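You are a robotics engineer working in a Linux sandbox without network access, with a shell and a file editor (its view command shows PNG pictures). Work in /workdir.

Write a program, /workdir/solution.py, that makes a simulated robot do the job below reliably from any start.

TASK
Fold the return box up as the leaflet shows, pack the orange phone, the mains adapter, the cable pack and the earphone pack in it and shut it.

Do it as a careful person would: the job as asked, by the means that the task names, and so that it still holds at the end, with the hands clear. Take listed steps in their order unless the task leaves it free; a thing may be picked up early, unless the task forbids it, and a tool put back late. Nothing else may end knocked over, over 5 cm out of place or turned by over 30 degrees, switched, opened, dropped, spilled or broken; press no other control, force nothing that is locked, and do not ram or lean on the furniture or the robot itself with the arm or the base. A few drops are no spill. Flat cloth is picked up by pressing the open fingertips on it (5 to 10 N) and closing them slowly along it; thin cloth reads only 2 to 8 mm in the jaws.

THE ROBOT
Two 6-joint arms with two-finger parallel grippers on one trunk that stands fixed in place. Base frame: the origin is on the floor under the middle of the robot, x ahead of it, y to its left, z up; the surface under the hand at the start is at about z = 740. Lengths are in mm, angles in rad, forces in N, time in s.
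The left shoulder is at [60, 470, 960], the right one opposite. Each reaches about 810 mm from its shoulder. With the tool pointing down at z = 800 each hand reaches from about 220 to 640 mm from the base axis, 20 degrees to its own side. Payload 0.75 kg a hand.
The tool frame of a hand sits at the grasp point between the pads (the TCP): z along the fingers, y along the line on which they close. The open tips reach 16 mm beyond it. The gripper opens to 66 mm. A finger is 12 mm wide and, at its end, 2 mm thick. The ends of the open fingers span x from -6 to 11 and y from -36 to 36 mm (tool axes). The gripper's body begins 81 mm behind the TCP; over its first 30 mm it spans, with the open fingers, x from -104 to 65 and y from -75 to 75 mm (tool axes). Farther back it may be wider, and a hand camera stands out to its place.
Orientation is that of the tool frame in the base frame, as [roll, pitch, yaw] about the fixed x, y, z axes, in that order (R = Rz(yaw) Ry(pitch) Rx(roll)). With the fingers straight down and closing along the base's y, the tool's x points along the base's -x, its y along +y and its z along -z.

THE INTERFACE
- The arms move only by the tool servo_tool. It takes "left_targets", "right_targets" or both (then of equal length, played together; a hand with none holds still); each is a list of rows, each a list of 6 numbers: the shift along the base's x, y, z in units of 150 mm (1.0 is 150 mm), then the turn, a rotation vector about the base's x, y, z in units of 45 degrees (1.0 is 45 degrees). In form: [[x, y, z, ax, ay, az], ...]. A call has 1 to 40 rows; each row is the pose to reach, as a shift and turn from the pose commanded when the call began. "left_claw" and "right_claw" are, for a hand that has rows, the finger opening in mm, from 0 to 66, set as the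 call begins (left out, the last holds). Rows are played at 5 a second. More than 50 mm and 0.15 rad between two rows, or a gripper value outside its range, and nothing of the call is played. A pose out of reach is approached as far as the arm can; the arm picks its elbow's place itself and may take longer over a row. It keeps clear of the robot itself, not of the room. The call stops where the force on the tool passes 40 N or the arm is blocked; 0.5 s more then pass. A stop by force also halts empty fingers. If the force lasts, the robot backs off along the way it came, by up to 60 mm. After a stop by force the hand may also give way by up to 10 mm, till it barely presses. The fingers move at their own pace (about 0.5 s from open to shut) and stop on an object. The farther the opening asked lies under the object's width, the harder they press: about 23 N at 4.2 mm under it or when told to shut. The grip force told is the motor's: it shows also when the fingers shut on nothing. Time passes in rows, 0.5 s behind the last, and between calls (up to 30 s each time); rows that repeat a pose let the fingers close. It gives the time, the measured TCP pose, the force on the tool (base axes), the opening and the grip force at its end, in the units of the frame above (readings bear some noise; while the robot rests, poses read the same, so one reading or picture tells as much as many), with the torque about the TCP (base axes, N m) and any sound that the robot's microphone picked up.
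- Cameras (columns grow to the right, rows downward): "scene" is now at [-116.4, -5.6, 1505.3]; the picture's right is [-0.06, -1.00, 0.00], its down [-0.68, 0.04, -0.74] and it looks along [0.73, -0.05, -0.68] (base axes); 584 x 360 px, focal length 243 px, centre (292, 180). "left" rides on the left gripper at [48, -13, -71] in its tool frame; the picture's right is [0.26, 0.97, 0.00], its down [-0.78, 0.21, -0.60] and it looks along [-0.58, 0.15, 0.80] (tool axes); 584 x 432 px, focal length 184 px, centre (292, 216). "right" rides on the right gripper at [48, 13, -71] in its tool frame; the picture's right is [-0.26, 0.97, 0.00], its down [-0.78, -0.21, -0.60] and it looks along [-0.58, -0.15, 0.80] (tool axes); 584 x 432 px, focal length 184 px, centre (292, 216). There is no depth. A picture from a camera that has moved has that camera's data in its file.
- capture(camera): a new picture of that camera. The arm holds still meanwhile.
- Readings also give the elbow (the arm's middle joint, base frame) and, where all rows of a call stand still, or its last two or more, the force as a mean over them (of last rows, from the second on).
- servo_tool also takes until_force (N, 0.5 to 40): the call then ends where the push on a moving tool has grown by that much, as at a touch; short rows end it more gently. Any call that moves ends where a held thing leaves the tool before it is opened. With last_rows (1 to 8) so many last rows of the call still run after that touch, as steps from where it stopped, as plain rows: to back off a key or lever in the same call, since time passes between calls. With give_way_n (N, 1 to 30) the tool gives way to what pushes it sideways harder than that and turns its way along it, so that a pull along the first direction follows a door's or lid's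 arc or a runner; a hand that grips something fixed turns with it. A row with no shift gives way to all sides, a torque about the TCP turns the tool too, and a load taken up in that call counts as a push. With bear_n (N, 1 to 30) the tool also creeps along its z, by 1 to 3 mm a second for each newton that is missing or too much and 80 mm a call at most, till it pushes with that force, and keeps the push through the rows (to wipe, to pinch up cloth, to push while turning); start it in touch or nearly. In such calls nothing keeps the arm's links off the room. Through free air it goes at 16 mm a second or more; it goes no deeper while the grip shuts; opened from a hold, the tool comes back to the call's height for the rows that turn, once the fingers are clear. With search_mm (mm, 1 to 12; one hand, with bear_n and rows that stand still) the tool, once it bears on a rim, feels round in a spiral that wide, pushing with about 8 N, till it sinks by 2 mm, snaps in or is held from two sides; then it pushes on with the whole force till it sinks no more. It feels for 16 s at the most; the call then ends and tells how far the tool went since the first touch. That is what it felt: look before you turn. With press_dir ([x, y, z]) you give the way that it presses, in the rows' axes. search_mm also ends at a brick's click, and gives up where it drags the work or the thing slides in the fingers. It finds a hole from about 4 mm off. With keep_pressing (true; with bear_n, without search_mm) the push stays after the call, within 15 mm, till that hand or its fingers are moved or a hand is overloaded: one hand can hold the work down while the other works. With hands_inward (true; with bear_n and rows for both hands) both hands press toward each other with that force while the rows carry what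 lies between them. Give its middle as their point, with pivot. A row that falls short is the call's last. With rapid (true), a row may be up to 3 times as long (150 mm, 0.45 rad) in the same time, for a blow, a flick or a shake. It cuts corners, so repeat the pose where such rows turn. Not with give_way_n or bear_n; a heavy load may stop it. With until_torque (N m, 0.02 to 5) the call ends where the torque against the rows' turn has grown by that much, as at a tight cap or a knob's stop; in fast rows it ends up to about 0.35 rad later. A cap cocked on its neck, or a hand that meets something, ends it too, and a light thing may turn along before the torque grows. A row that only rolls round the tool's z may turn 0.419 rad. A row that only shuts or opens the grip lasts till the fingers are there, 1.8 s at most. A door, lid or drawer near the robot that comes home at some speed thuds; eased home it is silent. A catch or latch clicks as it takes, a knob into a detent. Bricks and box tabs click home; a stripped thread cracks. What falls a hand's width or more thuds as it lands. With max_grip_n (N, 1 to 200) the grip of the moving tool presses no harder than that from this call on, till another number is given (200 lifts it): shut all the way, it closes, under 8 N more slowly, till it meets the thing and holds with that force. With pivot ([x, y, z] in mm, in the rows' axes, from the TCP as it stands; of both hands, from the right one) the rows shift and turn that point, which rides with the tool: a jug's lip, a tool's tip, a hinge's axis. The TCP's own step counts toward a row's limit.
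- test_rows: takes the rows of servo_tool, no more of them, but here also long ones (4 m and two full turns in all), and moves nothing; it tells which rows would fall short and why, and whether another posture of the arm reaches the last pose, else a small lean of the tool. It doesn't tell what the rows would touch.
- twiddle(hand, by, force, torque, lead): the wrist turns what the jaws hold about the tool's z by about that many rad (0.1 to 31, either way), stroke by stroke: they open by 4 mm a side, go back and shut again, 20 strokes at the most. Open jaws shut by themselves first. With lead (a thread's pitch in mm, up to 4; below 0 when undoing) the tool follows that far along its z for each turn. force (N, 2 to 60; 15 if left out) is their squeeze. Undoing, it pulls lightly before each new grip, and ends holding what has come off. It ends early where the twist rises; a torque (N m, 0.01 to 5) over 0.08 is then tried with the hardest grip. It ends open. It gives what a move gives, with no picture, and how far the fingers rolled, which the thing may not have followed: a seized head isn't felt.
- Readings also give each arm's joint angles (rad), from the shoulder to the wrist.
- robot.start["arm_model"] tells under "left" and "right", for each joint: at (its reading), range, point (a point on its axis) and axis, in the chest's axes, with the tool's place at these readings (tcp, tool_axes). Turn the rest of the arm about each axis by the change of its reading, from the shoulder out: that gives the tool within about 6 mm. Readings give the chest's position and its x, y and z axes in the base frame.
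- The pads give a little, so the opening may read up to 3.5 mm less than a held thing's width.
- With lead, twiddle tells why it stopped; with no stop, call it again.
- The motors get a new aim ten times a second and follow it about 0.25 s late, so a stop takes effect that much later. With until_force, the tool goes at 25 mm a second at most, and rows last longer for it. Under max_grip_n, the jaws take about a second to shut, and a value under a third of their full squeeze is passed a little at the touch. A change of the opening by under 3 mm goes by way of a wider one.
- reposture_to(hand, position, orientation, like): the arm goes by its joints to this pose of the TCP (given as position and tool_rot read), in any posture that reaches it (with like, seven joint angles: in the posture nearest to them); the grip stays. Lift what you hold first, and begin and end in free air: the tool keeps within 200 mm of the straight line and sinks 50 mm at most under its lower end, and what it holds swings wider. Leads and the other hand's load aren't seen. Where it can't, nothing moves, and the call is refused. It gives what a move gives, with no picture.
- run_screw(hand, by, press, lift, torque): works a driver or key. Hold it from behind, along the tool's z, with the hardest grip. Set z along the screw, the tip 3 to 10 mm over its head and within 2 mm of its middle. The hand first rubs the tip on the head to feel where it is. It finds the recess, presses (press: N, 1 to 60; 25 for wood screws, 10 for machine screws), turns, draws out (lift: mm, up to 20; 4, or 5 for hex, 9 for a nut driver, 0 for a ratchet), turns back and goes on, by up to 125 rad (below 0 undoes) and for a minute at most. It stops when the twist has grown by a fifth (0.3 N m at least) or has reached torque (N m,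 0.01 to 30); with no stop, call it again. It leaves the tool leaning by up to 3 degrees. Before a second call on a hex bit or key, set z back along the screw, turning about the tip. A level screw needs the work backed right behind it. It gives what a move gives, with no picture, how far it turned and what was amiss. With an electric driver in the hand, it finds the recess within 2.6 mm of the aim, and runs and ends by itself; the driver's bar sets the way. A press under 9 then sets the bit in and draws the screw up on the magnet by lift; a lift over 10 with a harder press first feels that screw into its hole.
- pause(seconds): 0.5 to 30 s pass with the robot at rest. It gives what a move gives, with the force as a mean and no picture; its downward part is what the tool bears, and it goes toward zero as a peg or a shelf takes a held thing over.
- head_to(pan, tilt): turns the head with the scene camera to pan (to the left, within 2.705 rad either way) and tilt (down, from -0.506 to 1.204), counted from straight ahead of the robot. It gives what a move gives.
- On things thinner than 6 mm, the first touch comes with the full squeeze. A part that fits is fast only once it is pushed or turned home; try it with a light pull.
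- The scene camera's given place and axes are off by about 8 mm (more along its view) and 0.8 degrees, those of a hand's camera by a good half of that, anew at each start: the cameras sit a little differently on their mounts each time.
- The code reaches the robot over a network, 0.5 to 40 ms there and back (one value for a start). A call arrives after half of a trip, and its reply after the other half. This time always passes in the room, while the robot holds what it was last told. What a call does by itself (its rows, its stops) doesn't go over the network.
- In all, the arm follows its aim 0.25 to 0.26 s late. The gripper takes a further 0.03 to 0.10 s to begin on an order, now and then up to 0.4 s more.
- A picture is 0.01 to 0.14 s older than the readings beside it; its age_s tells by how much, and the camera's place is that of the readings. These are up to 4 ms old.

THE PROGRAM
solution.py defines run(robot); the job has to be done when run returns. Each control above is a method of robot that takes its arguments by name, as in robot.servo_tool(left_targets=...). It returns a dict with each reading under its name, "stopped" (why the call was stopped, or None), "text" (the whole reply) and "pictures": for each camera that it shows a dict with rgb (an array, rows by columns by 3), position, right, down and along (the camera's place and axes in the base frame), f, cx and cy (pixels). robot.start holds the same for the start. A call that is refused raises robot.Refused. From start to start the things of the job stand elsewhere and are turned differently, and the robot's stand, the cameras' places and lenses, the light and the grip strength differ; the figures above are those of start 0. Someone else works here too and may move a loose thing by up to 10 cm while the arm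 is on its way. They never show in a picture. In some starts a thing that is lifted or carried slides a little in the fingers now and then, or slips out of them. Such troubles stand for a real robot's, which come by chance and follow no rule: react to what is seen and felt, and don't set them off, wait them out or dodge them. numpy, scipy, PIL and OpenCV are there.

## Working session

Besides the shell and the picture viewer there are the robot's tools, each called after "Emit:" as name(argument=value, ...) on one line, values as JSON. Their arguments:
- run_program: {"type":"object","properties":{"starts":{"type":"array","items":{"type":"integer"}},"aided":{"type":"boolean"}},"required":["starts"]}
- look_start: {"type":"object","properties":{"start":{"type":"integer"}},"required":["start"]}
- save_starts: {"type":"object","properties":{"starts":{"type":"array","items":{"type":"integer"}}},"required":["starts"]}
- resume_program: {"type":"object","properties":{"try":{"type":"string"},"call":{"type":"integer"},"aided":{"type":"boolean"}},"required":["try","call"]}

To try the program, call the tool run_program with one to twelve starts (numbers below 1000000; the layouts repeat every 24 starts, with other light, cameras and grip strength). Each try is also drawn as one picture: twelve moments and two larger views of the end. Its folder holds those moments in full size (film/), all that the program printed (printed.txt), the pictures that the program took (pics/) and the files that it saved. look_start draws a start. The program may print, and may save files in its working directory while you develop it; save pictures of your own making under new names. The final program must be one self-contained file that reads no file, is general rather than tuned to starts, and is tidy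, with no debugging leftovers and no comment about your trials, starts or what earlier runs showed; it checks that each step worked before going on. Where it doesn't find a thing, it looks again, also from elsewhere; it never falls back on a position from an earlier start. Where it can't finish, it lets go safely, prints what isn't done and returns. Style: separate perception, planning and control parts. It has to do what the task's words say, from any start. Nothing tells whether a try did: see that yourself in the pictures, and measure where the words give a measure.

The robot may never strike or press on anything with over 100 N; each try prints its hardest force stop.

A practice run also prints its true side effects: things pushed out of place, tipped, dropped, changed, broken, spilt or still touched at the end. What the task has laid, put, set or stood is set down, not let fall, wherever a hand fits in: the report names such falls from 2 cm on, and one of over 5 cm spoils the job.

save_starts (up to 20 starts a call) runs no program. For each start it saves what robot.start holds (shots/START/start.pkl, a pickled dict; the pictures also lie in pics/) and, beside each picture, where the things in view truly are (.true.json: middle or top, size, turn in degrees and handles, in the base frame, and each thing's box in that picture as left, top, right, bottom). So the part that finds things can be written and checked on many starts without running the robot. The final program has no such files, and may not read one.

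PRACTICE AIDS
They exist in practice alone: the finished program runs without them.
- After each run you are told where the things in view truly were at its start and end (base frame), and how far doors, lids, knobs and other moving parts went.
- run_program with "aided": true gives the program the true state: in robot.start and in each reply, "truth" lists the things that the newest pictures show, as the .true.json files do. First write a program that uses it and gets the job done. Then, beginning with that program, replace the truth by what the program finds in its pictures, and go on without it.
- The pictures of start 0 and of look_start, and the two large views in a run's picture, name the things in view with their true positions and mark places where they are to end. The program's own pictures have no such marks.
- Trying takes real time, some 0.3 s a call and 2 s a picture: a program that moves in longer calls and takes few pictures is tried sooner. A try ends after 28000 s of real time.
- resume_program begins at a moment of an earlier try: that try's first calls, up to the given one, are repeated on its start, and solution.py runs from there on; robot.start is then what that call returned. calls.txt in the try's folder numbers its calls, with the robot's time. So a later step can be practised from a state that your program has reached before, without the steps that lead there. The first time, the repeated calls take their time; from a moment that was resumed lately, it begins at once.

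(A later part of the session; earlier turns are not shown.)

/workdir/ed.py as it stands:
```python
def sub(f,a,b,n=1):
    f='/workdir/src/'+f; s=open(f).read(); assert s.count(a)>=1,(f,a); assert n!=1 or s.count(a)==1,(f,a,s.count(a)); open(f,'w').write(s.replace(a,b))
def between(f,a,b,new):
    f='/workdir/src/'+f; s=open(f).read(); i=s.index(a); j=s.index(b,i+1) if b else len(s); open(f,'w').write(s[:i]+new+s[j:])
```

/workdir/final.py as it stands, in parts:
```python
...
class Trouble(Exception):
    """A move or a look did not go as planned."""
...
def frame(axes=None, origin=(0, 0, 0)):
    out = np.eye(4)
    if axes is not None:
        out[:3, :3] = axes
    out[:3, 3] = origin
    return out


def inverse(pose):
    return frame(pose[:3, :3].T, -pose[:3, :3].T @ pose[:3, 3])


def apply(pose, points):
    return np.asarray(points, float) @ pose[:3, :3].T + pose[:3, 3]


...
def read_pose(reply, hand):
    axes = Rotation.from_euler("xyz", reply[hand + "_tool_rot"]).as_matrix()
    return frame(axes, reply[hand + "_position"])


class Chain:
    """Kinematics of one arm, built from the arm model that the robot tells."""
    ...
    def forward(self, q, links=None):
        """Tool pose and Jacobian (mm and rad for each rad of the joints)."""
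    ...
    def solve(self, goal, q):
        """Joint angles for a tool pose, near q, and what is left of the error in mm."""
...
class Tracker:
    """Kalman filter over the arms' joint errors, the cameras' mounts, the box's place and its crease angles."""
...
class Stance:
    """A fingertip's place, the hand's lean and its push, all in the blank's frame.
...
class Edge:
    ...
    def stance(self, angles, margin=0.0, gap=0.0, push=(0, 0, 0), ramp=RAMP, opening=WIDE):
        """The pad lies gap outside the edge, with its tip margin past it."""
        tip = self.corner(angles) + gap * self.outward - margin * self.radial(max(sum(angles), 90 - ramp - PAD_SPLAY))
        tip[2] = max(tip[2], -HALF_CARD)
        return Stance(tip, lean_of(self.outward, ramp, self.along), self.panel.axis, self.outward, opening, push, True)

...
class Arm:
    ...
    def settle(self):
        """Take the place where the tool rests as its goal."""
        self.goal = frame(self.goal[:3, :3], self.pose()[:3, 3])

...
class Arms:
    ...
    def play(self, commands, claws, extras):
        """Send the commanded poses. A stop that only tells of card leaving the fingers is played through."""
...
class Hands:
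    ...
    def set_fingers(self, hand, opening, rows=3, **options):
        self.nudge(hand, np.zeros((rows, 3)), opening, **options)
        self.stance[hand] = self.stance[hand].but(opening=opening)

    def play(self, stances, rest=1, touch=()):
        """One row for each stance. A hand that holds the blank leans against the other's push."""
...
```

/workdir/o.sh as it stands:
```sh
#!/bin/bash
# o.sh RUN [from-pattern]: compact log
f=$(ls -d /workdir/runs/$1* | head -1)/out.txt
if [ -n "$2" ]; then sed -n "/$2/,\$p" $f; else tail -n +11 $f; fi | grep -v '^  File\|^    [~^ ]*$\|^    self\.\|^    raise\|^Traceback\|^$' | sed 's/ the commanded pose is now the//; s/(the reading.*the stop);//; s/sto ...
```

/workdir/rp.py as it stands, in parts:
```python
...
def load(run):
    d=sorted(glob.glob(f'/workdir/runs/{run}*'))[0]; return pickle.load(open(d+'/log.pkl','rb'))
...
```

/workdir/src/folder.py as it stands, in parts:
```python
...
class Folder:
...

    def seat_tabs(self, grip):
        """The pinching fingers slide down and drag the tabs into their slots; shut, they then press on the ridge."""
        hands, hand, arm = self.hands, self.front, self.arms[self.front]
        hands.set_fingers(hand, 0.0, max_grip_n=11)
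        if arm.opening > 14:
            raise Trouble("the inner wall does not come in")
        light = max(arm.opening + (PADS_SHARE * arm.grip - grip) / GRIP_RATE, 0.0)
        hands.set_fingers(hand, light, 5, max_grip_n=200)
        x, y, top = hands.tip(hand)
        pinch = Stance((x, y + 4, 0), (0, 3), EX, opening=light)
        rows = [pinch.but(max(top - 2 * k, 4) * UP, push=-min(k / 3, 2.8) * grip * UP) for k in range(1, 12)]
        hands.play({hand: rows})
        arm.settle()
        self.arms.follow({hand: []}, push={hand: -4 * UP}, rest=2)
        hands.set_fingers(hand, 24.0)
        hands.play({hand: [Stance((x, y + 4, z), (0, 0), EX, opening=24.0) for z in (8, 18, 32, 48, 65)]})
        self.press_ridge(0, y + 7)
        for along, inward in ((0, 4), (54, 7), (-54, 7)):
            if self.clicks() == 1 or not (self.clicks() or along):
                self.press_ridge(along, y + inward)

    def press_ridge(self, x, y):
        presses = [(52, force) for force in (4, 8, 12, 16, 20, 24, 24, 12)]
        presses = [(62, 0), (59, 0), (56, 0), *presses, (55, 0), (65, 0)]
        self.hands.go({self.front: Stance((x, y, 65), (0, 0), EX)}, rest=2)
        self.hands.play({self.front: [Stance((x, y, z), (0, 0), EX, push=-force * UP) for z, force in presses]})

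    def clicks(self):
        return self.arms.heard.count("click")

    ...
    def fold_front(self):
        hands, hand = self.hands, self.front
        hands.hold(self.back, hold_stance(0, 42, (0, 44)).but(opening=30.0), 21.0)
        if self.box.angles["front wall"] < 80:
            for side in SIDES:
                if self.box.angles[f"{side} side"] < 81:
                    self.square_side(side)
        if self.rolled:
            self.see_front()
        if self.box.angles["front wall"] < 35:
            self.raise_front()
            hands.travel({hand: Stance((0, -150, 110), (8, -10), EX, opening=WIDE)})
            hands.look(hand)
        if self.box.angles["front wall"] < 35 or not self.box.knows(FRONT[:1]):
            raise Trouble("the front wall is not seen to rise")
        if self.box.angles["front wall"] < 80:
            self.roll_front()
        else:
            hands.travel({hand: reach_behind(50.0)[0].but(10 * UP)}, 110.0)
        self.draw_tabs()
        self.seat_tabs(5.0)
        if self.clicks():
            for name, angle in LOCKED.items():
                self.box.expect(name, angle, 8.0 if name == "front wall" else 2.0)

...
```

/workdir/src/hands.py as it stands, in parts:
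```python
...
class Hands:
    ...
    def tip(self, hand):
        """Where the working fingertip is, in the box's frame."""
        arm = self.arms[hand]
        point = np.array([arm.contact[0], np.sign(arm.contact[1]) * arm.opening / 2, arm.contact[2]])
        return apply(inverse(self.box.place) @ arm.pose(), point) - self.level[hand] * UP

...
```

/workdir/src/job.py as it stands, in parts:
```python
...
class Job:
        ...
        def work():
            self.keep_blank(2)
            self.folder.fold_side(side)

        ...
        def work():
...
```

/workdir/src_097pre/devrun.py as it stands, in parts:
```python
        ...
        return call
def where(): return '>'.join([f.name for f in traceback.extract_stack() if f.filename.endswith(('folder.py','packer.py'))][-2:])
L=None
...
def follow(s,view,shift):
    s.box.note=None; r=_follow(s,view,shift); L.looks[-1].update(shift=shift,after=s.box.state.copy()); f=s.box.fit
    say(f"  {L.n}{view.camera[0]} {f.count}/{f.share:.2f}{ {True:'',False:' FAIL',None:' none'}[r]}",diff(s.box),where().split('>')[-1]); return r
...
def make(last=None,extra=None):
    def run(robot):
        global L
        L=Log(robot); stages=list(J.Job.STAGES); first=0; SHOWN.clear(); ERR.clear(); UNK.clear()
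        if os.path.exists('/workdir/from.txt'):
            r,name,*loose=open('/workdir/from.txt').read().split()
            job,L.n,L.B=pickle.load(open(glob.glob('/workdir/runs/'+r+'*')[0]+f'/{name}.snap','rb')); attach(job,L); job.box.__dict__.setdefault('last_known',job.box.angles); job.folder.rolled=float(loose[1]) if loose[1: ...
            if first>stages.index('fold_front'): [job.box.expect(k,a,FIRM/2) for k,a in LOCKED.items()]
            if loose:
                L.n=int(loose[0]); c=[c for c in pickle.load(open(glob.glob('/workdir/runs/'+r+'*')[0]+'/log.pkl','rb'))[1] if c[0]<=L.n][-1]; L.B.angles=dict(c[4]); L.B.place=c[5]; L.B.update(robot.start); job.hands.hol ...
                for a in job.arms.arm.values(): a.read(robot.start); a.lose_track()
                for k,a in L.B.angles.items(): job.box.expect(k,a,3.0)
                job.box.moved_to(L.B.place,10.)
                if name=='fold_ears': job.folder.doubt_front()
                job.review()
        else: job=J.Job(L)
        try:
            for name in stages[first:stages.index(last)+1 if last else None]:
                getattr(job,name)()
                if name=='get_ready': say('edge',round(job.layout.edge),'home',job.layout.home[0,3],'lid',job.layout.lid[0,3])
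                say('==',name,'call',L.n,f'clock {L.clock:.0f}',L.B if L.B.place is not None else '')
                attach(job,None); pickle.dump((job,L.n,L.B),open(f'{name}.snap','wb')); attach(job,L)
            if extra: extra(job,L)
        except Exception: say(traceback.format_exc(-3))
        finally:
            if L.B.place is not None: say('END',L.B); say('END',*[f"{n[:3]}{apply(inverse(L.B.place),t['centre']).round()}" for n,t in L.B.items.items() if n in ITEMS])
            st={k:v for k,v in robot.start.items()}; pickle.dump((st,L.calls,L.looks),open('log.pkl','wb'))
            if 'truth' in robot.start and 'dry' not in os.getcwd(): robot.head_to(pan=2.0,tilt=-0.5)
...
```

```bash
cd /workdir && ./o.sh 098_start154 "== fold_ears"; cat tr.py
```

```text
== fold_ears call 291 clock 442 [422 8 176.4] NS85? NFE85 NBE89? FS84? FFE87? FBE90?
- lock the front wall @291
  305l 29/1.00 e-1,-5,-1.0 see_edge
  322l 28/1.00 e-1,-5,-0.8 FW10:10 WT18:22~3 IW7:3~3 see_edge
  345l 95/0.98 e-1,-6,-1.0 FW50:49 fold_front
  !382 STOP row 1 (left hand): the held thing left the tool;  fold_front>draw_tabs
  399s 252/0.97 e1,-8,-1.0 WT48:55~3 IW64:58~3 
- lock the front wall @399
  413l 118/0.97 e-1,-7,-1.3 FFE87?:90~3 see_front
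  !! lock the front wall: the inner wall does not come in
  !451 STOP row 6 (left hand): the held thing left the tool;  
  456s 282/0.97 e4,-11,-1.4 FW53:48 WT38:54~3 IW67:58~3 NS88?:82 FS88?:91 
- lock the front wall @456
  467l 141/0.96 e-1,-10,-1.0 IW66:71~4 NS85:84 FS84:90 see_front
  !491 STOP row 1 (left hand): the held thing left the tool;  fold_front>roll_front
  !493 STOP row 1 (left hand): the held thing left the tool;  fold_front>roll_front
  !498 STOP row 1 (left hand): the held thing left the tool;  fold_front>draw_tabs
  !! lock the front wall: the inner wall does not come in
  !509 STOP row 6 (left hand): the held thing left the tool;  
  !512 heard thud 
  514s 249/0.98 e4,-10,-1.2 WT46:55~4 IW67:55~4 NS88?:81 NBE89?:94 FS88?:92 
- lock the front wall @514
  527l 146/0.95 e-1,-13,-1.0 FW52:41 WT46:50 IW67:68 NS85:85 NFE85:90~3 FS84:89 see_front
  !547 STOP row 1 (left hand): the held thing left the tool;  fold_front>roll_front
  !552 STOP row 1 (left hand): the held thing left the tool;  fold_front>roll_front
  !! lock the front wall: the inner wall does not come in
  572s 252/0.97 e1,-11,-1.2 FW53:51 WT44:55~4 IW68:55~4 FS88?:91 
              self.folder.fold_front, 4)
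    return _step(s,task,done,w,*a,**k)
job.Unfinished: could not lock the front wall
END [402 81 178.9] FW53 WT44 IW68 BW-1? flap1 NS85 NFE85 NBE89? FS88? FFE87? FBE90?
END ora[   7. -235.    6.] mai[ 112. -253.   10.] cab[-218.  439.    8.] ear[-44. 479.   8.]
"""tr.py RUN a b names: per-call tool pos in box frame"""
from rp import *
st,calls,looks=load(sys.argv[1]); a,b=int(sys.argv[2]),int(sys.argv[3]); h=sys.argv[4]; names=[n for n in CREASES if abbr(n) in sys.argv[5:] or n in sys.argv[5:]]
ch=Chain(pickle.load(open('/workdir/shots/0/start.pkl','rb')),h) if 'arm_model' not in st else Chain(st,h)
for n,name,w,r,ang,place in calls:
    if a<=n<=b and name!='capture':
        lk=[l for l in looks if l['n']<=n] or looks[:1]; lk=lk[-1]; s=lk.get('after',lk['snap']['state']); off=s[Tracker.JOINTS[h]]
        q=ch.solve(read_pose(r,h),np.array(r[h+'_joint angles'])[ch.used])[0]; T=ch.forward(q+off)[0]
        est=frame(rot(UP*(s[38]-np.pi/2))@np.diag([lk['snap']['mirror'],1,1]),[*s[36:38],741.5]); e=est[:3,3]-lk['true'].place[:3,3]
        P=inverse(frame(place[:3,:3],place[:3,3]+e))@T; w_=r[h+'_gripper_width']
        tips=apply(P,[[4,-w_/2,16],[4,w_/2,16]]); F=place[:3,:3].T@np.array(r[h+'_contact_force'])
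        print(n,w.split('>')[-1][:10],*[','.join(f'{x:.0f}' for x in t) for t in (tips if w_>3 else tips[:1])],f'w{w_:.0f} F',','.join(f'{x:.0f}' for x in F),'/'.join(f'{ang[k]:.0f}' for k in names),('t%.1f,%.1f'%tuple(apply(folded(ang)['inner wall'],[0,-176.3,0])[1:]) if 'inner wall' in names else ''),f'b{place[0,3]:.0f},{place[1,3]:.0f}')
```

```bash
cd /workdir && python tr.py 098_start154 345 456 left FW WT IW NS FS | cut -c1-120
```

```text
346 roll_front -2,-117,119 -3,-182,108 w66 F 1,-1,-7 50/18/7/84/84 t-120.2,88.6 b424,7
347 roll_front -2,-128,109 -2,-174,86 w52 F -0,1,4 50/18/7/84/84 t-120.2,88.6 b424,7
348 roll_front -3,-128,76 -4,-175,53 w52 F -3,2,4 50/18/7/84/84 t-120.3,88.6 b424,7
349 roll_front -2,-120,71 -3,-167,48 w52 F 9,-6,3 51/19/7/84/84 t-117.9,89.7 b424,7
350 roll_front -2,-108,76 -2,-154,52 w52 F 11,-7,2 58/19/7/84/84 t-105.8,94.6 b424,7
351 roll_front -1,-101,78 -1,-147,55 w52 F 11,-8,2 63/19/7/84/84 t-97.6,97.0 b424,7
352 roll_front -1,-93,80 -1,-139,57 w52 F 12,-7,1 69/19/7/84/84 t-88.2,98.8 b424,7
353 roll_front 1,-84,80 1,-130,57 w52 F 11,-8,3 76/20/7/83/84 t-75.9,99.7 b424,7
354 roll_front -2,-74,80 -2,-120,57 w52 F 13,-9,2 82/20/7/83/84 t-64.4,99.1 b424,7
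355 roll_front -3,-65,79 -3,-111,56 w52 F 12,-9,2 88/22/8/83/84 t-53.0,96.9 b424,7
356 roll_front -3,-61,78 -3,-107,55 w52 F 13,-10,2 89/24/9/83/84 t-47.7,94.9 b424,7
357 roll_front -3,-58,77 -4,-105,54 w52 F 11,-8,4 90/25/9/83/84 t-44.3,93.3 b424,7
358 roll_front -3,-55,75 -3,-101,52 w52 F 10,-9,6 91/30/11/83/84 t-38.9,89.4 b424,7
359 roll_front -3,-51,71 -3,-98,49 w52 F 12,-10,5 91/37/14/83/84 t-32.8,83.3 b424,7
360 roll_front -3,-49,70 -3,-96,47 w52 F 7,-8,6 91/39/15/83/84 t-30.5,80.4 b424,7
361 roll_front -2,-47,66 -4,-93,44 w52 F 11,-12,6 91/45/17/83/83 t-26.8,75.1 b424,7
362 roll_front -2,-45,64 -3,-91,42 w52 F 8,-11,6 92/50/17/83/83 t-24.2,70.8 b424,7
363 roll_front -2,-39,61 -3,-86,39 w52 F 5,-9,8 92/57/16/83/83 t-21.4,64.4 b424,7
364 roll_front -1,-37,58 -2,-83,35 w52 F 11,-13,8 92/62/18/83/83 t-20.1,58.7 b424,7
365 roll_front -1,-37,55 -2,-80,36 w47 F 11,-14,11 92/61/23/84/84 t-20.0,55.5 b424,7
366 roll_front -2,-35,53 -3,-76,36 w44 F 13,-13,15 92/56/34/84/84 t-20.2,50.6 b424,7
367 roll_front -2,-35,52 -3,-76,37 w44 F 12,-14,18 92/56/36/84/84 t-20.4,49.5 b424,7
368 roll_front -2,-35,51 -3,-78,38 w44 F 12,-14,19 92/56/39/85/85 t-20.7,48.0 b424,7
369 roll_front -2,-35,50 -3,-75,40 w41 F 10,-10,17 92/55/41/85/85 t-21.0,46.7 b424,7
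370 roll_front -2,-37,47 -3,-74,39 w38 F 7,-8,14 91/50/54/86/86 t-23.0,41.5 b424,7
371 roll_front 5,-46,28 4,-83,24 w37 F 11,-7,4 87/76/64/88/88 t-38.5,16.7 b424,7
372 roll_front 4,-49,24 3,-81,22 w32 F 12,-7,5 88/81/67/88/88 t-42.6,12.3 b424,7
373 roll_front 1,-49,22 1,-78,21 w29 F 14,-10,5 88/81/69/88/88 t-44.6,10.9 b424,7
374 draw_tabs 0,-44,22 -0,-77,23 w32 F 12,-11,3 88/81/63/88/88 t-40.6,13.9 b424,7
375 draw_tabs 1,-44,15 0,-77,17 w32 F 13,-11,6 88/82/67/88/88 t-44.2,11.0 b424,7
376 draw_tabs 0,-44,10 -0,-76,12 w32 F 13,-10,6 88/84/68/89/89 t-46.0,9.5 b424,7
377 draw_tabs -0,-45,4 -1,-78,6 w33 F 13,-10,4 88/85/69/89/89 t-47.2,8.8 b424,7
378 draw_tabs -0,-49,3 -1,-76,4 w27 F -5,6,4 88/85/73/89/89 t-50.0,7.3 b424,7
379 draw_tabs -0,-56,2 -1,-75,3 w18 F -16,15,-8 89/77/91/89/89 t-58.2,5.5 b424,7
380 draw_tabs 0,-57,3 -0,-75,4 w19 F -4,7,-1 89/76/93/89/89 t-58.7,5.4 b424,7
381 draw_tabs 0,-60,4 0,-76,5 w15 F -9,11,-5 89/72/102/89/88 t-61.9,5.4 b424,7
382 draw_tabs 1,-63,8 1,-76,8 w13 F 7,-7,0 90/70/109/88/88 t-66.2,5.2 b424,8
383 draw_tabs 3,-64,10 2,-75,11 w11 F -16,18,-9 90/70/109/88/88 t-66.2,5.2 b424,8
384 draw_tabs 3,-64,15 3,-75,16 w11 F -10,13,-8 90/70/109/88/88 t-66.2,5.2 b424,8
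385 seat_tabs 3,-66,16 2,-75,16 w9 F -12,14,-3 90/70/110/88/88 t-67.5,5.1 b424,8
386 seat_tabs 0,-66,19 -0,-75,19 w9 F -9,10,-7 90/70/110/88/88 t-67.5,5.1 b423,9
387 seat_tabs 4,-64,2 4,-75,2 w11 F 10,-8,15 90/70/109/88/88 t-66.2,5.2 b423,9
388 seat_tabs 4,-64,2 4,-75,2 w11 F -7,8,15 90/70/109/88/88 t-66.2,5.2 b423,9
389 seat_tabs 3,-63,2 3,-85,3 w22 F -6,3,17 90/69/106/88/88 t-64.0,5.4 b423,8
390 seat_tabs 1,-60,63 1,-84,63 w24 F 2,-1,-6 53/48/64/85/84 t-57.5,57.9 b423,8
391 press_ridg -2,-70,65 w0 F 15,-14,0 53/48/64/85/84 t-57.5,57.9 b423,8
392 press_ridg -1,-70,64 w0 F 1,-3,-6 51/48/64/85/84 t-59.1,58.4 b423,8
393 press_ridg -1,-72,65 w0 F -16,15,-2 51/48/64/85/84 t-59.1,58.4 b423,8
394 press_ridg -2,-72,67 w0 F 1,-0,-7 49/48/64/85/84 t-61.4,58.9 b423,8
395  -2,-73,98 w0 F 2,-3,-6 49/48/64/85/84 t-61.4,58.9 b423,8
396  -1,-70,99 w0 F -0,-0,-6 49/48/64/85/84 t-61.4,59.1 b425,10
397  -2,-70,100 w0 F -2,1,-6 49/48/64/85/84 t-61.4,59.1 b424,10
398  120,-386,226 124,-452,226 w66 F -9,2,0 49/48/64/85/84 t-61.4,59.1 b424,10
400 fold_front 124,-388,226 128,-453,226 w66 F -7,0,-1 49/48/64/85/84 t-61.4,59.1 b424,10
401 fold_front 124,-388,226 128,-454,227 w66 F -4,0,-1 49/48/64/85/84 t-61.4,59.1 b424,10
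402 fold_front 124,-388,226 128,-453,227 w66 F -4,-0,-1 49/48/64/85/84 t-61.4,59.1 b424,10
403 fold_front 124,-388,226 128,-454,227 w66 F -4,0,-2 49/48/64/85/84 t-61.4,59.1 b424,10
404 fold_front 124,-388,226 128,-454,227 w66 F -4,-0,-1 49/48/64/85/84 t-61.4,59.1 b424,10
405 fold_front 124,-388,226 128,-454,227 w66 F -4,-0,-2 49/48/64/85/84 t-61.4,59.1 b424,10
406 fold_front 123,-389,226 127,-454,227 w66 F -4,0,-1 49/48/64/85/84 t-61.4,59.1 b424,10
407 fold_front 123,-387,226 127,-452,227 w66 F -4,1,-2 49/48/64/85/84 t-61.5,59.1 b425,12
408 fold_front 126,-385,226 130,-450,227 w66 F -4,0,-2 49/48/64/85/84 t-61.5,59.1 b426,13
409 fold_front 125,-385,226 129,-451,227 w66 F -4,-1,-1 49/48/64/85/84 t-61.5,59.1 b426,13
410 fold_front 125,-385,227 129,-451,227 w66 F -3,0,-1 49/48/64/85/84 t-61.5,59.1 b426,13
411 fold_front 124,-387,227 127,-452,227 w66 F -4,-0,-0 49/48/64/85/84 t-61.5,59.1 b426,12
412 see_front 103,-74,119 102,-140,114 w66 F 6,-8,1 49/48/64/85/84 t-61.5,59.2 b425,12
414 roll_front -1,-63,150 -3,-109,109 w61 F 12,-5,1 49/48/64/85/84 t-61.5,59.2 b425,12
415 roll_front -1,-65,68 -2,-111,27 w61 F -1,1,3 49/48/64/85/84 t-61.5,59.2 b425,12
416 roll_front 1,-53,66 1,-98,24 w62 F 10,-7,6 49/48/64/85/84 t-61.5,59.2 b425,12
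417 roll_front 0,-52,66 -1,-97,24 w62 F 1,-2,-5 51/48/64/85/84 t-59.9,58.9 b425,12
418 roll_front -1,-51,67 -2,-97,26 w62 F 2,-2,-7 52/48/64/85/84 t-58.5,58.5 b425,12
419 roll_front -2,-51,68 -2,-97,27 w62 F 3,-1,-8 54/48/64/85/84 t-56.3,57.9 b425,12
420 roll_front -2,-48,71 -3,-94,29 w62 F 2,-3,-7 60/48/64/85/84 t-50.3,56.0 b426,12
421 roll_front -2,-45,72 -3,-91,31 w62 F 1,-3,-8 66/47/63/84/84 t-45.3,54.6 b425,12
422 roll_front -1,-43,74 -2,-89,32 w62 F 2,-4,-7 69/47/63/84/84 t-42.0,53.1 b425,12
423 roll_front -1,-39,76 -2,-85,34 w62 F 7,-7,-4 76/47/62/84/84 t-36.0,49.4 b425,12
424 roll_front -2,-36,78 -3,-82,36 w62 F 11,-10,2 82/47/62/84/84 t-30.8,45.0 b425,12
425 roll_front -2,-34,75 -3,-80,34 w62 F 10,-10,4 84/47/62/84/84 t-29.7,43.9 b425,12
426 roll_front -2,-32,75 -3,-78,34 w62 F 11,-11,5 86/47/62/84/84 t-27.6,41.6 b425,12
427 roll_front -2,-29,67 -2,-76,34 w57 F 12,-12,3 91/46/62/84/84 t-24.6,38.2 b425,12
428 roll_front -1,-31,57 -2,-76,34 w50 F 11,-12,3 91/46/62/84/84 t-24.6,38.2 b425,12
429 roll_front -1,-34,51 -1,-76,35 w45 F 11,-11,3 91/46/62/84/84 t-24.6,38.4 b425,11
430 roll_front -1,-41,41 -2,-80,30 w40 F 12,-11,3 86/49/69/84/84 t-30.3,35.1 b425,11
431 roll_front -1,-40,37 -2,-79,27 w40 F 12,-10,4 86/50/73/85/85 t-31.6,31.5 b425,11
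432 roll_front -0,-40,36 -1,-79,26 w40 F 11,-11,3 86/50/74/85/85 t-32.2,30.2 b426,11
433 roll_front -0,-39,33 -1,-78,24 w40 F 12,-12,4 87/51/76/85/85 t-33.1,28.0 b426,11
434 roll_front -0,-38,30 -1,-78,23 w40 F 13,-11,3 87/51/78/85/85 t-34.1,26.2 b426,11
435 roll_front -0,-40,25 -1,-79,20 w40 F 13,-11,3 87/52/83/85/85 t-36.7,22.4 b426,11
436 roll_front -1,-43,21 -2,-77,18 w35 F 14,-10,6 88/52/90/86/86 t-40.6,18.1 b426,11
437 roll_front -2,-47,14 -2,-79,13 w33 F 13,-12,3 88/57/94/87/87 t-46.5,12.9 b426,11
438 draw_tabs -1,-47,14 -1,-78,16 w30 F 11,-12,5 88/60/92/87/87 t-46.9,12.3 b426,11
439 draw_tabs -3,-46,8 -3,-77,10 w31 F 8,-10,4 88/60/91/87/87 t-46.0,12.9 b426,11
440 draw_tabs 1,-45,3 0,-78,4 w33 F 8,-9,4 88/59/88/87/87 t-43.6,15.0 b426,11
441 draw_tabs 1,-49,2 0,-77,3 w28 F -11,10,9 88/58/96/87/87 t-48.2,11.8 b426,11
442 draw_tabs 1,-51,1 0,-77,3 w26 F -7,7,-10 89/51/105/87/87 t-50.0,11.7 b426,11
443 draw_tabs 0,-52,1 -0,-77,3 w25 F -20,21,-10 89/47/110/87/87 t-50.8,11.6 b426,11
444 draw_tabs 1,-53,2 0,-77,3 w24 F -19,22,-13 89/46/111/87/87 t-51.1,11.5 b425,12
445 draw_tabs 0,-53,5 -1,-77,6 w24 F -20,26,-16 89/45/113/87/87 t-51.7,11.4 b423,14
446 draw_tabs 1,-53,6 -0,-77,8 w24 F -8,14,-17 89/44/114/87/87 t-51.9,11.4 b422,14
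447 seat_tabs 1,-53,8 -1,-77,9 w24 F -9,14,-16 89/43/115/87/87 t-52.0,11.4 b422,14
448  1,-44,8 -1,-79,9 w35 F -16,20,-8 87/47/97/87/87 t-42.8,17.5 b421,15
449  1,-42,17 -3,-79,20 w37 F -15,22,-27 87/45/96/87/87 t-40.9,20.1 b415,19
450  1,-42,18 -3,-78,22 w36 F -17,22,-20 87/44/98/87/87 t-41.5,19.5 b415,24
451  0,-43,53 -2,-78,55 w35 F 5,-5,0 87/50/94/88/88 t-42.4,17.9 b420,17
452  1,-38,52 -1,-83,55 w45 F -4,3,1 80/29/96/88/88 t-37.9,35.4 b419,17
453  0,-38,82 -1,-83,85 w45 F 2,-1,-8 80/28/96/88/88 t-38.0,35.3 b413,24
454  103,-379,211 106,-444,213 w66 F -11,2,0 53/38/67/88/88 t-60.8,63.9 b412,23
455  100,-380,219 103,-445,220 w66 F 0,1,-7 53/38/67/88/88 t-60.8,63.9 b412,23
```

```bash
cd /workdir && ./o.sh 098_start151 "== fold_ears" | head -12; python tr.py 098_start151 376 412 left FW WT IW NS FS | cut -c1-120
```

```text
== fold_ears call 305 clock 460 [411 -13 181.1] NS84? NFE85? NBE91? FS84? FFE87? FBE89?
- lock the front wall @305
  317l 27/1.00 e-6,1,-0.5 see_edge
  333l 26/1.00 e-4,-0,-0.1 FW12:11 WT18:23~3 IW7:3~3 see_edge
  356l 93/0.97 e-5,-1,-0.1 FW50:49 fold_front
  !392 STOP row 1 (left hand): the held thing left the tool;  fold_front>draw_tabs
  410s 339/0.89 e-3,0,-0.5 FW90?:89 WT70:95~3 IW108?:61~3 NS88?:86 NFE90?:85 FS88?:91 FFE90?:86 
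- lock the front wall @410
  424l 162/0.92 e-4,-1,-0.4 see_front
  !444 heard click, click seat_tabs>press_ridge
  449s 336/0.90 e-4,1,-0.7 WT84:86 IW95?:98 
== fold_front call 449 clock 654 [414 -12 181.1] FW89? WT84 IW95? NS89? NFE90? NBE90 FS89? FFE90? FBE89?
376 roll_front -2,-37,57 -2,-80,37 w48 F 10,-15,12 92/59/26/83/83 t-20.0,55.0 b412,-14
377 roll_front -2,-37,54 -2,-78,37 w44 F 10,-14,14 92/59/32/84/84 t-20.3,49.9 b412,-14
378 roll_front -2,-37,53 -3,-78,38 w44 F 11,-17,16 92/59/34/85/85 t-20.5,48.6 b412,-14
379 roll_front -2,-37,52 -3,-78,39 w44 F 10,-15,18 91/57/39/85/85 t-20.9,46.6 b412,-14
380 roll_front -2,-37,50 -2,-76,40 w40 F 7,-11,17 91/55/45/86/86 t-21.8,43.5 b412,-14
381 roll_front 8,-43,30 8,-79,24 w36 F 8,-8,5 87/88/46/89/89 t-34.6,18.8 b412,-14
382 roll_front 6,-42,29 6,-78,24 w36 F 11,-8,4 87/88/48/89/89 t-35.3,18.0 b412,-14
383 roll_front 3,-46,25 2,-79,22 w33 F 10,-8,4 88/93/51/89/89 t-40.0,12.5 b412,-14
384 roll_front 2,-48,24 1,-76,22 w28 F 12,-10,4 88/94/53/90/90 t-42.4,10.4 b412,-14
385 draw_tabs 1,-44,23 1,-76,25 w32 F 6,-8,4 88/96/48/90/90 t-39.8,12.1 b413,-15
386 draw_tabs 2,-44,18 1,-76,20 w32 F 6,-7,6 88/96/51/90/90 t-42.6,10.0 b413,-15
387 draw_tabs 1,-43,11 1,-76,13 w32 F 2,1,5 88/97/55/90/90 t-45.4,8.1 b413,-15
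388 draw_tabs 1,-44,5 1,-77,7 w32 F -0,3,5 89/97/56/90/90 t-46.3,7.5 b413,-15
389 draw_tabs 1,-48,4 1,-75,5 w27 F -9,12,8 89/97/61/90/90 t-49.7,5.8 b413,-15
390 draw_tabs 1,-52,5 1,-75,5 w23 F -13,19,-7 89/89/73/90/90 t-53.2,5.4 b413,-15
391 draw_tabs 1,-55,5 1,-75,6 w20 F -16,20,-10 89/81/86/90/90 t-56.6,5.4 b413,-15
392 draw_tabs 1,-61,6 1,-78,7 w17 F 6,-7,-0 90/70/106/89/89 t-64.3,5.3 b412,-14
393 draw_tabs 1,-63,6 1,-77,7 w15 F 2,1,-7 90/70/106/89/89 t-64.3,5.3 b412,-14
394 draw_tabs 2,-64,7 2,-75,8 w11 F -15,21,-4 90/70/108/89/89 t-65.6,5.2 b412,-14
395 draw_tabs 2,-64,10 2,-75,10 w11 F -6,13,-12 90/70/109/89/89 t-66.1,5.2 b412,-13
396 seat_tabs 2,-66,11 2,-75,12 w9 F -3,6,-12 90/70/110/89/89 t-67.5,5.0 b412,-13
397 seat_tabs 0,-65,18 -0,-75,18 w10 F -11,17,-3 90/70/109/89/89 t-66.2,5.2 b412,-13
398 seat_tabs -0,-64,4 -0,-75,4 w10 F 3,-2,14 90/70/109/89/89 t-66.2,5.2 b411,-13
399 seat_tabs -0,-64,4 -0,-75,4 w10 F -1,3,13 90/70/109/89/89 t-66.2,5.2 b411,-13
400 seat_tabs -0,-60,4 -1,-84,5 w24 F -1,-0,2 90/70/109/89/89 t-66.2,5.2 b412,-14
401 seat_tabs 1,-61,63 0,-85,63 w24 F 1,-1,-5 90/70/109/89/89 t-66.2,5.2 b412,-14
402 press_ridg -1,-70,65 w0 F 11,-14,1 90/70/109/89/89 t-66.2,5.2 b412,-14
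403 press_ridg 0,-69,66 w0 F 1,-3,-7 90/70/109/88/88 t-66.2,5.2 b412,-14
404 press_ridg -0,-72,66 w0 F -12,15,-4 90/70/109/88/88 t-66.0,5.2 b412,-14
405 press_ridg -0,-73,66 w0 F 1,-1,-6 90/70/108/88/88 t-66.0,5.2 b412,-14
406  -1,-73,98 w0 F 1,-1,-6 90/70/108/88/88 t-65.9,5.2 b412,-14
407  -1,-72,99 w0 F -0,-0,-5 90/70/108/88/88 t-65.9,5.2 b412,-13
408  -2,-71,100 w0 F -2,2,-5 90/70/108/88/88 t-65.8,5.2 b412,-13
409  69,-410,225 68,-476,225 w66 F -8,2,-0 90/70/108/88/88 t-65.8,5.2 b412,-13
411 fold_front 72,-411,225 71,-477,225 w66 F -6,2,-1 90/70/108/88/88 t-65.8,5.2 b412,-13
412 fold_front 72,-411,225 71,-477,225 w66 F -5,1,-0 90/70/108/88/88 t-65.8,5.2 b412,-13
```

```bash
cd /workdir && cat t12.py; cat > t15.py <<'E'
"""seat_tabs traces over runs"""
from rp import *
for d in sorted(sum([glob.glob(f'runs/{r}*') for r in sys.argv[1:]],[])):
    if not os.path.exists(d+'/log.pkl'): continue
    st,calls,looks=load(d[5:]); h='left' if looks[-1]['snap']['mirror']>0 else 'right'
    ch=Chain(st if 'arm_model' in st else pickle.load(open('/workdir/shots/0/start.pkl','rb')),h); out=[]; prev=''
    for n,name,w,r,ang,place in calls:
        w=w.split('>')[-1]
        if w=='seat_tabs' and name!='capture':
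            if prev!=w and prev!='press_ridge': out.append([f'{d[5:8]}_{d.split("start")[1]}@{n}'])
            lk=[l for l in looks if l['n']<=n] or looks[:1]; lk=lk[-1]; s=lk.get('after',lk['snap']['state']); off=s[Tracker.JOINTS[h]]
            q=ch.solve(read_pose(r,h),np.array(r[h+'_joint angles'])[ch.used])[0]; T=ch.forward(q+off)[0]
            est=frame(rot(UP*(s[38]-np.pi/2))@np.diag([lk['snap']['mirror'],1,1]),[*s[36:38],741.5]); e=est[:3,3]-lk['true'].place[:3,3]
            P=inverse(frame(place[:3,:3],place[:3,3]+e))@T; tip=apply(P,[4,0,16])
            out[-1].append(f"y{tip[1]:.0f}z{tip[2]:.0f} w{r[h+'_gripper_width']:.1f} g{r[h+'_finger_force']:.0f} {ang['wall top']:.0f}/{ang['inner wall']:.0f}{'*'*str(r.get('heard') or '').count('click')}")
        if w=='press_ridge' and r.get('heard') and out: out[-1].append('R'+'*'*r['heard'].count('click'))
        prev=w
    for o in out: print(' | '.join(o[:4]+o[5:6]+o[7:]))
E
sed -i 's/^from rp import \*/from rp import *\nimport os/' t15.py; python t15.py 098 090 09[3-6]
```

```text
"""t12.py RUNS: drag stats"""
from rp import *
for d in sorted(sum([glob.glob(f'runs/{r}*') for r in sys.argv[1].split(',')],[])):
    st,calls,looks=load(d[5:]); idx=[i for i,c in enumerate(calls) if c[2].endswith('seat_tabs') and not calls[i-1][2].endswith('seat_tabs')]
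    for i in idx:
        h='left' if abs(calls[i][3]['left_gripper_width']-9)<abs(calls[i][3]['right_gripper_width']-9) else 'right'
        if calls[i][3][h+'_gripper_width']>14: continue
        wt=max(c[4]['wall top'] for c in calls[:i]); out=[]
        z0=calls[i][3][h+'_position'][2]
        for c in calls[i:i+int(os.environ.get('K',5))]:
            g=c[4]; F=c[5][:3,:3].T@np.array(c[3][h+'_contact_force']); t=apply(folded(g)['inner wall'],[0,-176.3,0])
            out.append(f"{c[3][h+'_position'][2]-z0:.0f}:g{c[3][h+'_finger_force']:.0f} F{F[1]:.0f},{F[2]:.0f} {g['wall top']:.0f}/{t[2]:.1f}"+('C' if c[3].get('heard') else '')+('S' if c[3].get('stopped') else ''))
        print(d[5:].replace('_start','_'),h[0],calls[i][0],f'max{wt:.0f}',' | '.join(out))
090_148@333 | y-69z14 w9.0 g12 79/101 | y-70z18 w10.5 g1 80/100 | y-69z2 w9.8 g3 83/98** | y-69z2 w9.4 g2 83/98 | y-73z63 w24.6 g0 83/96
090_149@394 | y-65z13 w9.2 g15 79/101 | y-66z14 w10.9 g3 80/100 | y-64z3 w10.2 g1 83/97** | y-68z3 w22.4 g0 83/96
090_150@344 | y-71z13 w9.1 g10 81/100 | y-70z20 w10.1 g2 82/99 | y-70z3 w10.1 g4 83/97 | y-74z3 w22.0 g0 83/96
090_151@397 | y-71z17 w9.1 g12 76/104 | y-71z18 w10.5 g2 78/103 | y-71z4 w10.5 g1 82/98** | y-72z5 w24.1 g0 82/98
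090_152@463 | y-74z20 w4.8 g10 24/-0 | y-73z22 w6.7 g2 25/0 | y-70z13 w6.7 g5 19/-1 | y-71z9 w24.6 g3 36/3
090_153@529 | y-80z26 w18.3 g7 94/5
090_154@574 | y-71z12 w9.1 g11 76/104 | y-71z14 w9.8 g2 78/103 | y-71z2 w9.7 g1 82/98** | y-75z2 w21.4 g0 82/97
090_155@330 | y-71z9 w8.7 g20 70/110 | y-70z13 w10.9 g2 70/109
090_155@358 | y-72z26 w8.8 g15 70/110 | y-70z27 w11.6 g15 69/104 | y-70z18 w11.9 g15 69/106 | y-72z14 w24.3 g1 73/95
090_155@391 | y-53z50 w0.0 g13 56/67 | y-53z50 w0.0 g13 56/67 | y-52z51 w0.0 g0 56/67
090_155@419 | y-54z50 w0.2 g2 56/66
090_156@343 | y-68z13 w9.1 g11 77/103 | y-69z17 w10.6 g1 78/102 | y-68z4 w9.4 g3 83/97** | y-73z4 w23.1 g0 83/96
090_157@383 | y-68z13 w9.0 g10 71/109 | y-68z14 w10.6 g1 74/106 | y-68z2 w9.7 g1 82/99** | y-72z2 w22.9 g0 81/98
090_166@461 | y-71z12 w9.0 g11 71/109 | y-71z20 w9.0 g17 76/105 | y-71z3 w9.7 g0 83/98** | y-74z3 w22.3 g0 82/97
093_155@368 | y-72z14 w9.0 g12 76/105 | y-72z16 w10.4 g1 77/103 | y-72z1 w9.7 g1 83/98** | y-76z2 w22.4 g0 82/97
095_153@473 | y-72z12 w8.7 g15 80/101** | y-72z12 w10.1 g2 80/100 | y-72z2 w9.6 g1 83/97 | y-72z2 w9.6 g1 83/97 | y-75z62 w23.5 g0 83/96
095_153@512 | y-72z9 w8.7 g14 84/97 | y-72z10 w9.6 g2 84/96 | y-72z1 w9.3 g2 86/95 | y-72z1 w9.3 g2 86/95 | y-74z63 w24.4 g0 85/94
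096_155@423 | y-73z9 w9.0 g10 71/110 | y-72z17 w10.4 g1 75/104 | y-73z1 w9.5 g2 80/101 | y-76z2 w23.1 g0 79/100 | R**
098_151@396 | y-71z11 w9.1 g9 70/110 | y-70z18 w10.1 g6 70/109 | y-70z4 w10.5 g7 70/109 | y-72z5 w24.1 g0 70/109
098_151@437 | y-71z16 w8.8 g20 70/110 | y-71z21 w10.8 g1 70/109 | y-70z4 w10.8 g2 70/109 | y-74z4 w23.4 g0 75/104 | R**
098_152@416 | y-70z14 w9.0 g14 71/109 | y-71z15 w10.8 g2 73/107 | y-70z2 w10.3 g0 80/100 | y-73z3 w22.1 g0 80/99 | R**
098_153@394 | y-71z22 w9.0 g13 79/101 | y-71z23 w9.6 g3 81/100** | y-71z2 w9.6 g3 84/97 | y-72z2 w9.6 g3 84/97 | y-74z65 w23.5 g0 83/96
098_154@385 | y-71z16 w8.8 g14 70/110 | y-70z19 w9.2 g7 70/110 | y-70z2 w10.7 g3 70/109 | y-74z2 w22.3 g0 69/106
098_154@447 | y-65z8 w23.9 g11 43/115
098_154@505 | y-68z8 w23.8 g10 43/115
098_154@564 | y-71z9 w23.8 g10 44/114
098_155@346 | y-71z14 w8.8 g14 74/107 | y-71z18 w10.4 g1 75/105 | y-71z1 w9.9 g2 81/99** | y-75z2 w22.4 g0 81/98
098_161@360 | y-71z14 w9.1 g10 79/101 | y-71z18 w9.7 g4 80/101 | y-70z4 w9.7 g4 83/98** | y-73z4 w22.7 g0 82/97
098_302@354 | y-71z15 w8.9 g17 79/101 | y-71z15 w10.3 g2 80/100 | y-71z2 w9.8 g0 83/97** | y-74z2 w22.7 g0 83/96
098_303@374 | y-71z12 w9.0 g16 71/110 | y-71z16 w10.6 g1 75/105 | y-71z2 w10.4 g1 83/98** | y-74z3 w22.7 g0 82/97
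098_304@376 | y-65z16 w9.1 g11 74/106 | y-65z16 w9.8 g4 75/105 | y-65z2 w9.8 g4 82/99** | y-67z3 w23.8 g0 81/98
098_305@381 | y-71z10 w9.0 g11 71/109 | y-71z13 w9.8 g3 73/107 | y-70z3 w9.6 g3 82/98** | y-74z3 w22.2 g0 82/97
098_306@334 | y-72z18 w9.2 g10 79/101 | y-72z20 w9.6 g3 80/101 | y-72z2 w9.6 g3 84/97** | y-71z1 w9.2 g3 84/97 | y-73z62 w24.4 g0 83/96
098_307@394 | y-71z13 w8.9 g15 82/98 | y-71z14 w10.6 g1 82/97 | y-72z3 w9.8 g0 85/95 | y-75z3 w21.8 g0 85/94
```

```bash
cd /workdir && python - <<'E'
from ed import *
between('folder.py','    def seat_tabs','    def press_ridge','''    def drag_tabs(self, grip):
        """The pinching fingers slide down the wall with this squeeze, and drag the tabs into their slots."""
        hands, hand, arm = self.hands, self.front, self.arms[self.front]
        hands.set_fingers(hand, 0.0, max_grip_n=11)
        light = max(arm.opening + (PADS_SHARE * arm.grip - grip) / GRIP_RATE, 0.0)
        hands.set_fingers(hand, light, 5, max_grip_n=200)
        x, y, top = hands.tip(hand)
        pinch, push = Stance((x, y, 0), (0, 3), EX, -EY, light), min(2.8 * grip, 21.0)
        rows = [pinch.but(max(top - 2 * k, 4) * UP, push=-push * min(k / 8.4, 1.0) * UP) for k in range(1, 12)]
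        hands.play({hand: rows})
        arm.settle()
        self.arms.follow({hand: []}, push={hand: -4 * UP}, rest=2)
        return pinch

    def seat_tabs(self):
        """Drag ever more firmly till the tabs click; shut fingers then press on the wall's ridge."""
        hands, hand, arm = self.hands, self.front, self.arms[self.front]
        pinch = self.drag_tabs(5.0)
        for grip in (8.0, 10.0, 10.0):
            if not self.clicks():
                hands.set_fingers(hand, arm.opening + 5)
                hands.work(hand, [pinch.but((0, -2, z), opening=hands.stance[hand].opening) for z in (8, 14, 20, 20)])
                pinch = self.drag_tabs(grip)
        if arm.opening > 14:
            raise Trouble("the inner wall does not come in")
        x, y, _ = pinch.tip
        hands.set_fingers(hand, 24.0)
        hands.play({hand: [Stance((x, y + 4, z), (0, 0), EX, opening=24.0) for z in (8, 18, 32, 48, 65)]})
        self.press_ridge(0, y + 7)
        for along, inward in ((0, 4), (54, 7), (-54, 7)):
            if self.clicks() == 1 or not (self.clicks() or along):
                self.press_ridge(along, y + inward)

''')
sub('folder.py','self.seat_tabs(5.0)','self.seat_tabs()')
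sub('devrun.py',"job.folder.rolled=float","job.eyes.__dict__.setdefault('last_seen',{}); job.eyes.__dict__.setdefault('ruled_out',{}); job.folder.rolled=float")
E
printf 'import sys; sys.path.insert(0,"/workdir/src")\nimport devrun\nrun=devrun.make("fold_front")\n' > solution.py; echo "098_start154 fold_ears" > from.txt
```

```text
(no output)
```

Emit:
resume_program(try="098_start154", call=291, aided=true)

```text
start 154: the program ran to its end; ended at 606 s after 124 calls; force stops 0; side effects: none; picture: runs/099_start154/film.png
truly, at the start (base frame, mm): return box middle [421.0, -56.0, 741.0], turned 148.0 degrees; orange phone middle [400.0, 316.0, 748.0], turned -131.0 degrees; return box inside top [421.0, -57.0, 743.0], turned 148.0 degrees; mains adapter middle [358.0, 210.0, 751.0], turned 126.0 degrees; cable pack middle [611.0, -362.0, 750.0], turned 70.0 degrees; earphone pack middle [437.0, -399.0, 749.0], turned 167.0 degrees; return box right front ear middle [370.0, 95.0, 741.0], turned to -0.0 degrees (shut 90.0, open 0.0); return box right side middle [317.0, 10.0, 741.0], turned to 0.0 degrees (shut 90.0, open 0.0); return box lid middle [319.0, -218.0, 741.0], turned to -0.0 degrees (shut 90.0, open 0.0); return box back wall middle [369.0, -139.0, 741.0], turned to -0.0 degrees (shut 90.0, open 0.0); return box left lid wing middle [413.0, -281.0, 741.0], turned to 0.0 degrees (shut 90.0, open 0.0); return box front wall middle [474.0, 28.0, 741.0], turned to -0.0 degrees (shut 90.0, open 0.0); return box wall top middle [489.0, 52.0, 741.0], turned to -0.0 degrees (shut 90.0, open 0.0); return box inner wall middle [504.0, 75.0, 741.0], turned to -0.0 degrees (shut 90.0, open 0.0); return box left back ear middle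 [473.0, -205.0, 741.0], turned to 0.0 degrees (shut 90.0, open 0.0); return box lid flap middle [271.0, -293.0, 741.0], turned to 0.0 degrees (shut 90.0, open 0.0)
truly, at the end (base frame, mm): return box middle [425.0, 6.0, 742.0], turned 175.0 degrees; orange phone middle [400.0, 316.0, 748.0], turned -131.0 degrees; return box inside top [425.0, 4.0, 743.0], turned 175.0 degrees; cable pack middle [611.0, -362.0, 750.0], turned 70.0 degrees; earphone pack middle [437.0, -399.0, 749.0], turned 167.0 degrees; return box lid flap middle [402.0, -275.0, 742.0], turned to 0.0 degrees (shut 90.0, open 0.0); return box lid middle [409.0, -186.0, 742.0], turned to 0.0 degrees (shut 90.0, open 0.0); return box right lid wing middle [296.0, -180.0, 742.0], turned to 0.1 degrees (shut 90.0, open 0.0); return box left lid wing middle [522.0, -199.0, 742.0], turned to 0.1 degrees (shut 90.0, open 0.0); return box right front ear middle [361.0, 82.0, 767.0], turned to 89.6 degrees (shut 90.0, open 0.0); return box back wall middle [417.0, -93.0, 742.0], turned to -0.0 degrees (shut 90.0, open 0.0); return box wall top middle [431.0, 76.0, 791.0], turned to 80.7 degrees (shut 90.0, open 0.0); return box right back ear middle [348.0, -59.0, 767.0], turned to 89.2 degrees (shut 90.0, open 0.0); return box front wall middle [431.0, 80.0, 766.0], turned to 89.5 degrees (shut 90.0, open 0.0); return box inner wall middle [431.0, 73.0, 768.0], turned to 98.4 degrees (shut 90.0, open 0.0); return box left back ear middle [491.0, -71.0, 767.0], turned to 90.3 degrees (shut 90.0, open 0.0)
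truly, parts that move: return box right front ear turns from 90 (shut) to 0 (open) degrees: -0 at the start, -27.9 to 147.2 on the way, 89.6 at the end; return box right side turns from 90 (shut) to 0 (open) degrees: 0 at the start, 0 to 146.4 on the way, 88.8 at the end; return box lid turns from 90 (shut) to 0 (open) degrees: -0 at the start, -0.2 to 0.4 on the way, 0 at the end; return box back wall turns from 90 (shut) to 0 (open) degrees: -0 at the start, -1.1 to 1.7 on the way, -0 at the end; return box left lid wing turns from 90 (shut) to 0 (open) degrees: 0 at the start, 0 to 0.1 on the way, 0.1 at the end; return box front wall turns from 90 (shut) to 0 (open) degrees: -0 at the start, -0.2 to 92.3 on the way, 89.5 at the end; return box wall top turns from 90 (shut) to 0 (open) degrees: -0 at the start, -0 to 90.9 on the way, 80.7 at the end; return box inner wall turns from 90 (shut) to 0 (open) degrees: -0 at the start, -0 to 109.7 on the way, 98.4 at the end
```

```bash
cd /workdir && ./o.sh 099 | tail -8; python tr.py 099 375 412 left FW WT IW | cut -c1-120
```

```text
END ora[  51. -307.    6.] mai[ 158. -318.   10.] cab[-216.  351.    8.] ear[-46. 402.   8.]
375 draw_tabs 1,-48,3 1,-80,5 w33 F 10,-8,3 89/91/66 t-49.2,6.8 b423,5
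376 draw_tabs 2,-50,2 2,-76,3 w26 F -9,9,5 89/91/70 t-51.6,5.8 b422,5
377 draw_tabs 2,-52,2 2,-76,3 w24 F -8,11,-7 89/90/72 t-52.8,5.5 b423,5
378 draw_tabs 2,-56,2 2,-76,3 w20 F -9,14,-11 89/80/88 t-57.1,5.5 b423,5
379 draw_tabs 1,-64,10 1,-78,10 w14 F 5,-6,2 90/70/109 t-66.2,5.2 b423,5
380 draw_tabs 1,-64,10 1,-78,10 w14 F 0,-0,0 90/70/109 t-66.2,5.2 b423,5
381 draw_tabs 1,-64,10 0,-78,10 w14 F -11,11,-4 90/70/109 t-66.1,5.2 b423,5
382 draw_tabs 2,-65,12 2,-76,13 w11 F -16,17,-8 90/70/109 t-66.1,5.2 b423,5
383 draw_tabs 4,-65,15 4,-77,16 w12 F -6,9,-8 90/70/109 t-66.1,5.2 b423,5
384 drag_tabs 4,-67,16 4,-76,16 w9 F -18,20,-4 90/70/110 t-67.5,5.0 b423,5
385 drag_tabs 5,-65,17 4,-76,17 w11 F -13,16,-2 90/70/109 t-66.2,5.2 b423,5
386 drag_tabs 7,-65,2 7,-76,3 w11 F 4,-5,15 90/70/109 t-66.2,5.2 b423,5
387 drag_tabs 7,-65,2 7,-76,3 w11 F -5,3,13 90/70/109 t-66.2,5.2 b423,5
388 seat_tabs 7,-65,2 7,-79,3 w14 F -1,2,18 90/70/109 t-66.2,5.2 b423,5
389 seat_tabs 5,-64,18 5,-79,19 w16 F 0,1,-6 90/70/106 t-64.2,5.3 b423,5
390 drag_tabs 5,-65,18 5,-75,19 w10 F -10,10,-2 90/70/108 t-65.8,5.2 b423,5
391 drag_tabs 5,-66,19 5,-75,19 w9 F -3,5,-8 90/70/110 t-67.5,5.0 b423,5
392 drag_tabs 5,-63,2 5,-76,3 w13 F 7,-9,18 90/73/106 t-66.4,4.8 b424,5
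393 drag_tabs 5,-63,2 5,-76,3 w13 F 12,-11,11 90/73/106 t-66.4,4.8 b424,5
394 seat_tabs 5,-63,2 5,-79,3 w16 F 4,-4,14 90/73/106 t-66.4,4.8 b424,5
395 seat_tabs 6,-62,16 6,-79,17 w18 F 2,-3,-6 90/73/106 t-66.4,4.8 b424,5
396 drag_tabs 6,-66,17 6,-75,18 w9 F -2,1,-3 90/74/107 t-67.4,4.6 b424,5
397 drag_tabs 6,-66,18 6,-75,18 w9 F -4,1,-3 90/74/107 t-67.5,4.6 b424,4
398 drag_tabs 7,-67,2 7,-76,3 w9 F 6,-7,20 90/79/101 t-67.4,4.1 b424,4
399 drag_tabs 7,-67,2 7,-76,2 w9 F 3,-3,14 90/79/101 t-67.4,4.1 b424,4
400 seat_tabs 6,-64,2 6,-79,3 w15 F 3,-1,11 90/78/100 t-66.4,4.2 b424,4
401 seat_tabs 6,-63,16 6,-77,17 w14 F 0,-1,-7 90/78/100 t-66.4,4.2 b424,4
402 drag_tabs 6,-66,17 6,-75,17 w9 F -3,3,-3 90/79/102 t-67.4,4.0 b424,4
403 drag_tabs 6,-66,17 6,-75,18 w9 F -3,2,-3 90/78/102 t-67.4,4.0 b424,4
404 drag_tabs 7,-66,2 7,-76,2 w10 F 4,-5,22 90/81/100 t-67.4,3.9 b424,4
405 drag_tabs 7,-66,2 7,-76,2 w10 F -2,2,15 90/81/100 t-67.4,3.9 b424,4
406 seat_tabs 6,-64,2 6,-86,3 w22 F 0,-3,20 90/80/99 t-66.4,4.0 b424,4
407 seat_tabs 9,-61,62 9,-85,62 w24 F 3,-2,-6 90/80/99 t-66.4,4.0 b424,4
408 press_ridg 2,-69,65 w0 F 15,-14,0 90/80/99 t-66.4,4.0 b424,4
409 press_ridg 0,-67,70 w0 F 2,-1,-7 90/81/98 t-66.4,3.9 b424,4
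410  -1,-68,98 w0 F 1,-3,-7 90/81/98 t-66.4,3.9 b424,4
411  0,-65,99 w0 F -0,-1,-6 90/81/98 t-66.4,3.9 b426,6
412  -1,-65,100 w0 F -1,0,-6 90/81/98 t-66.4,3.9 b425,6
```

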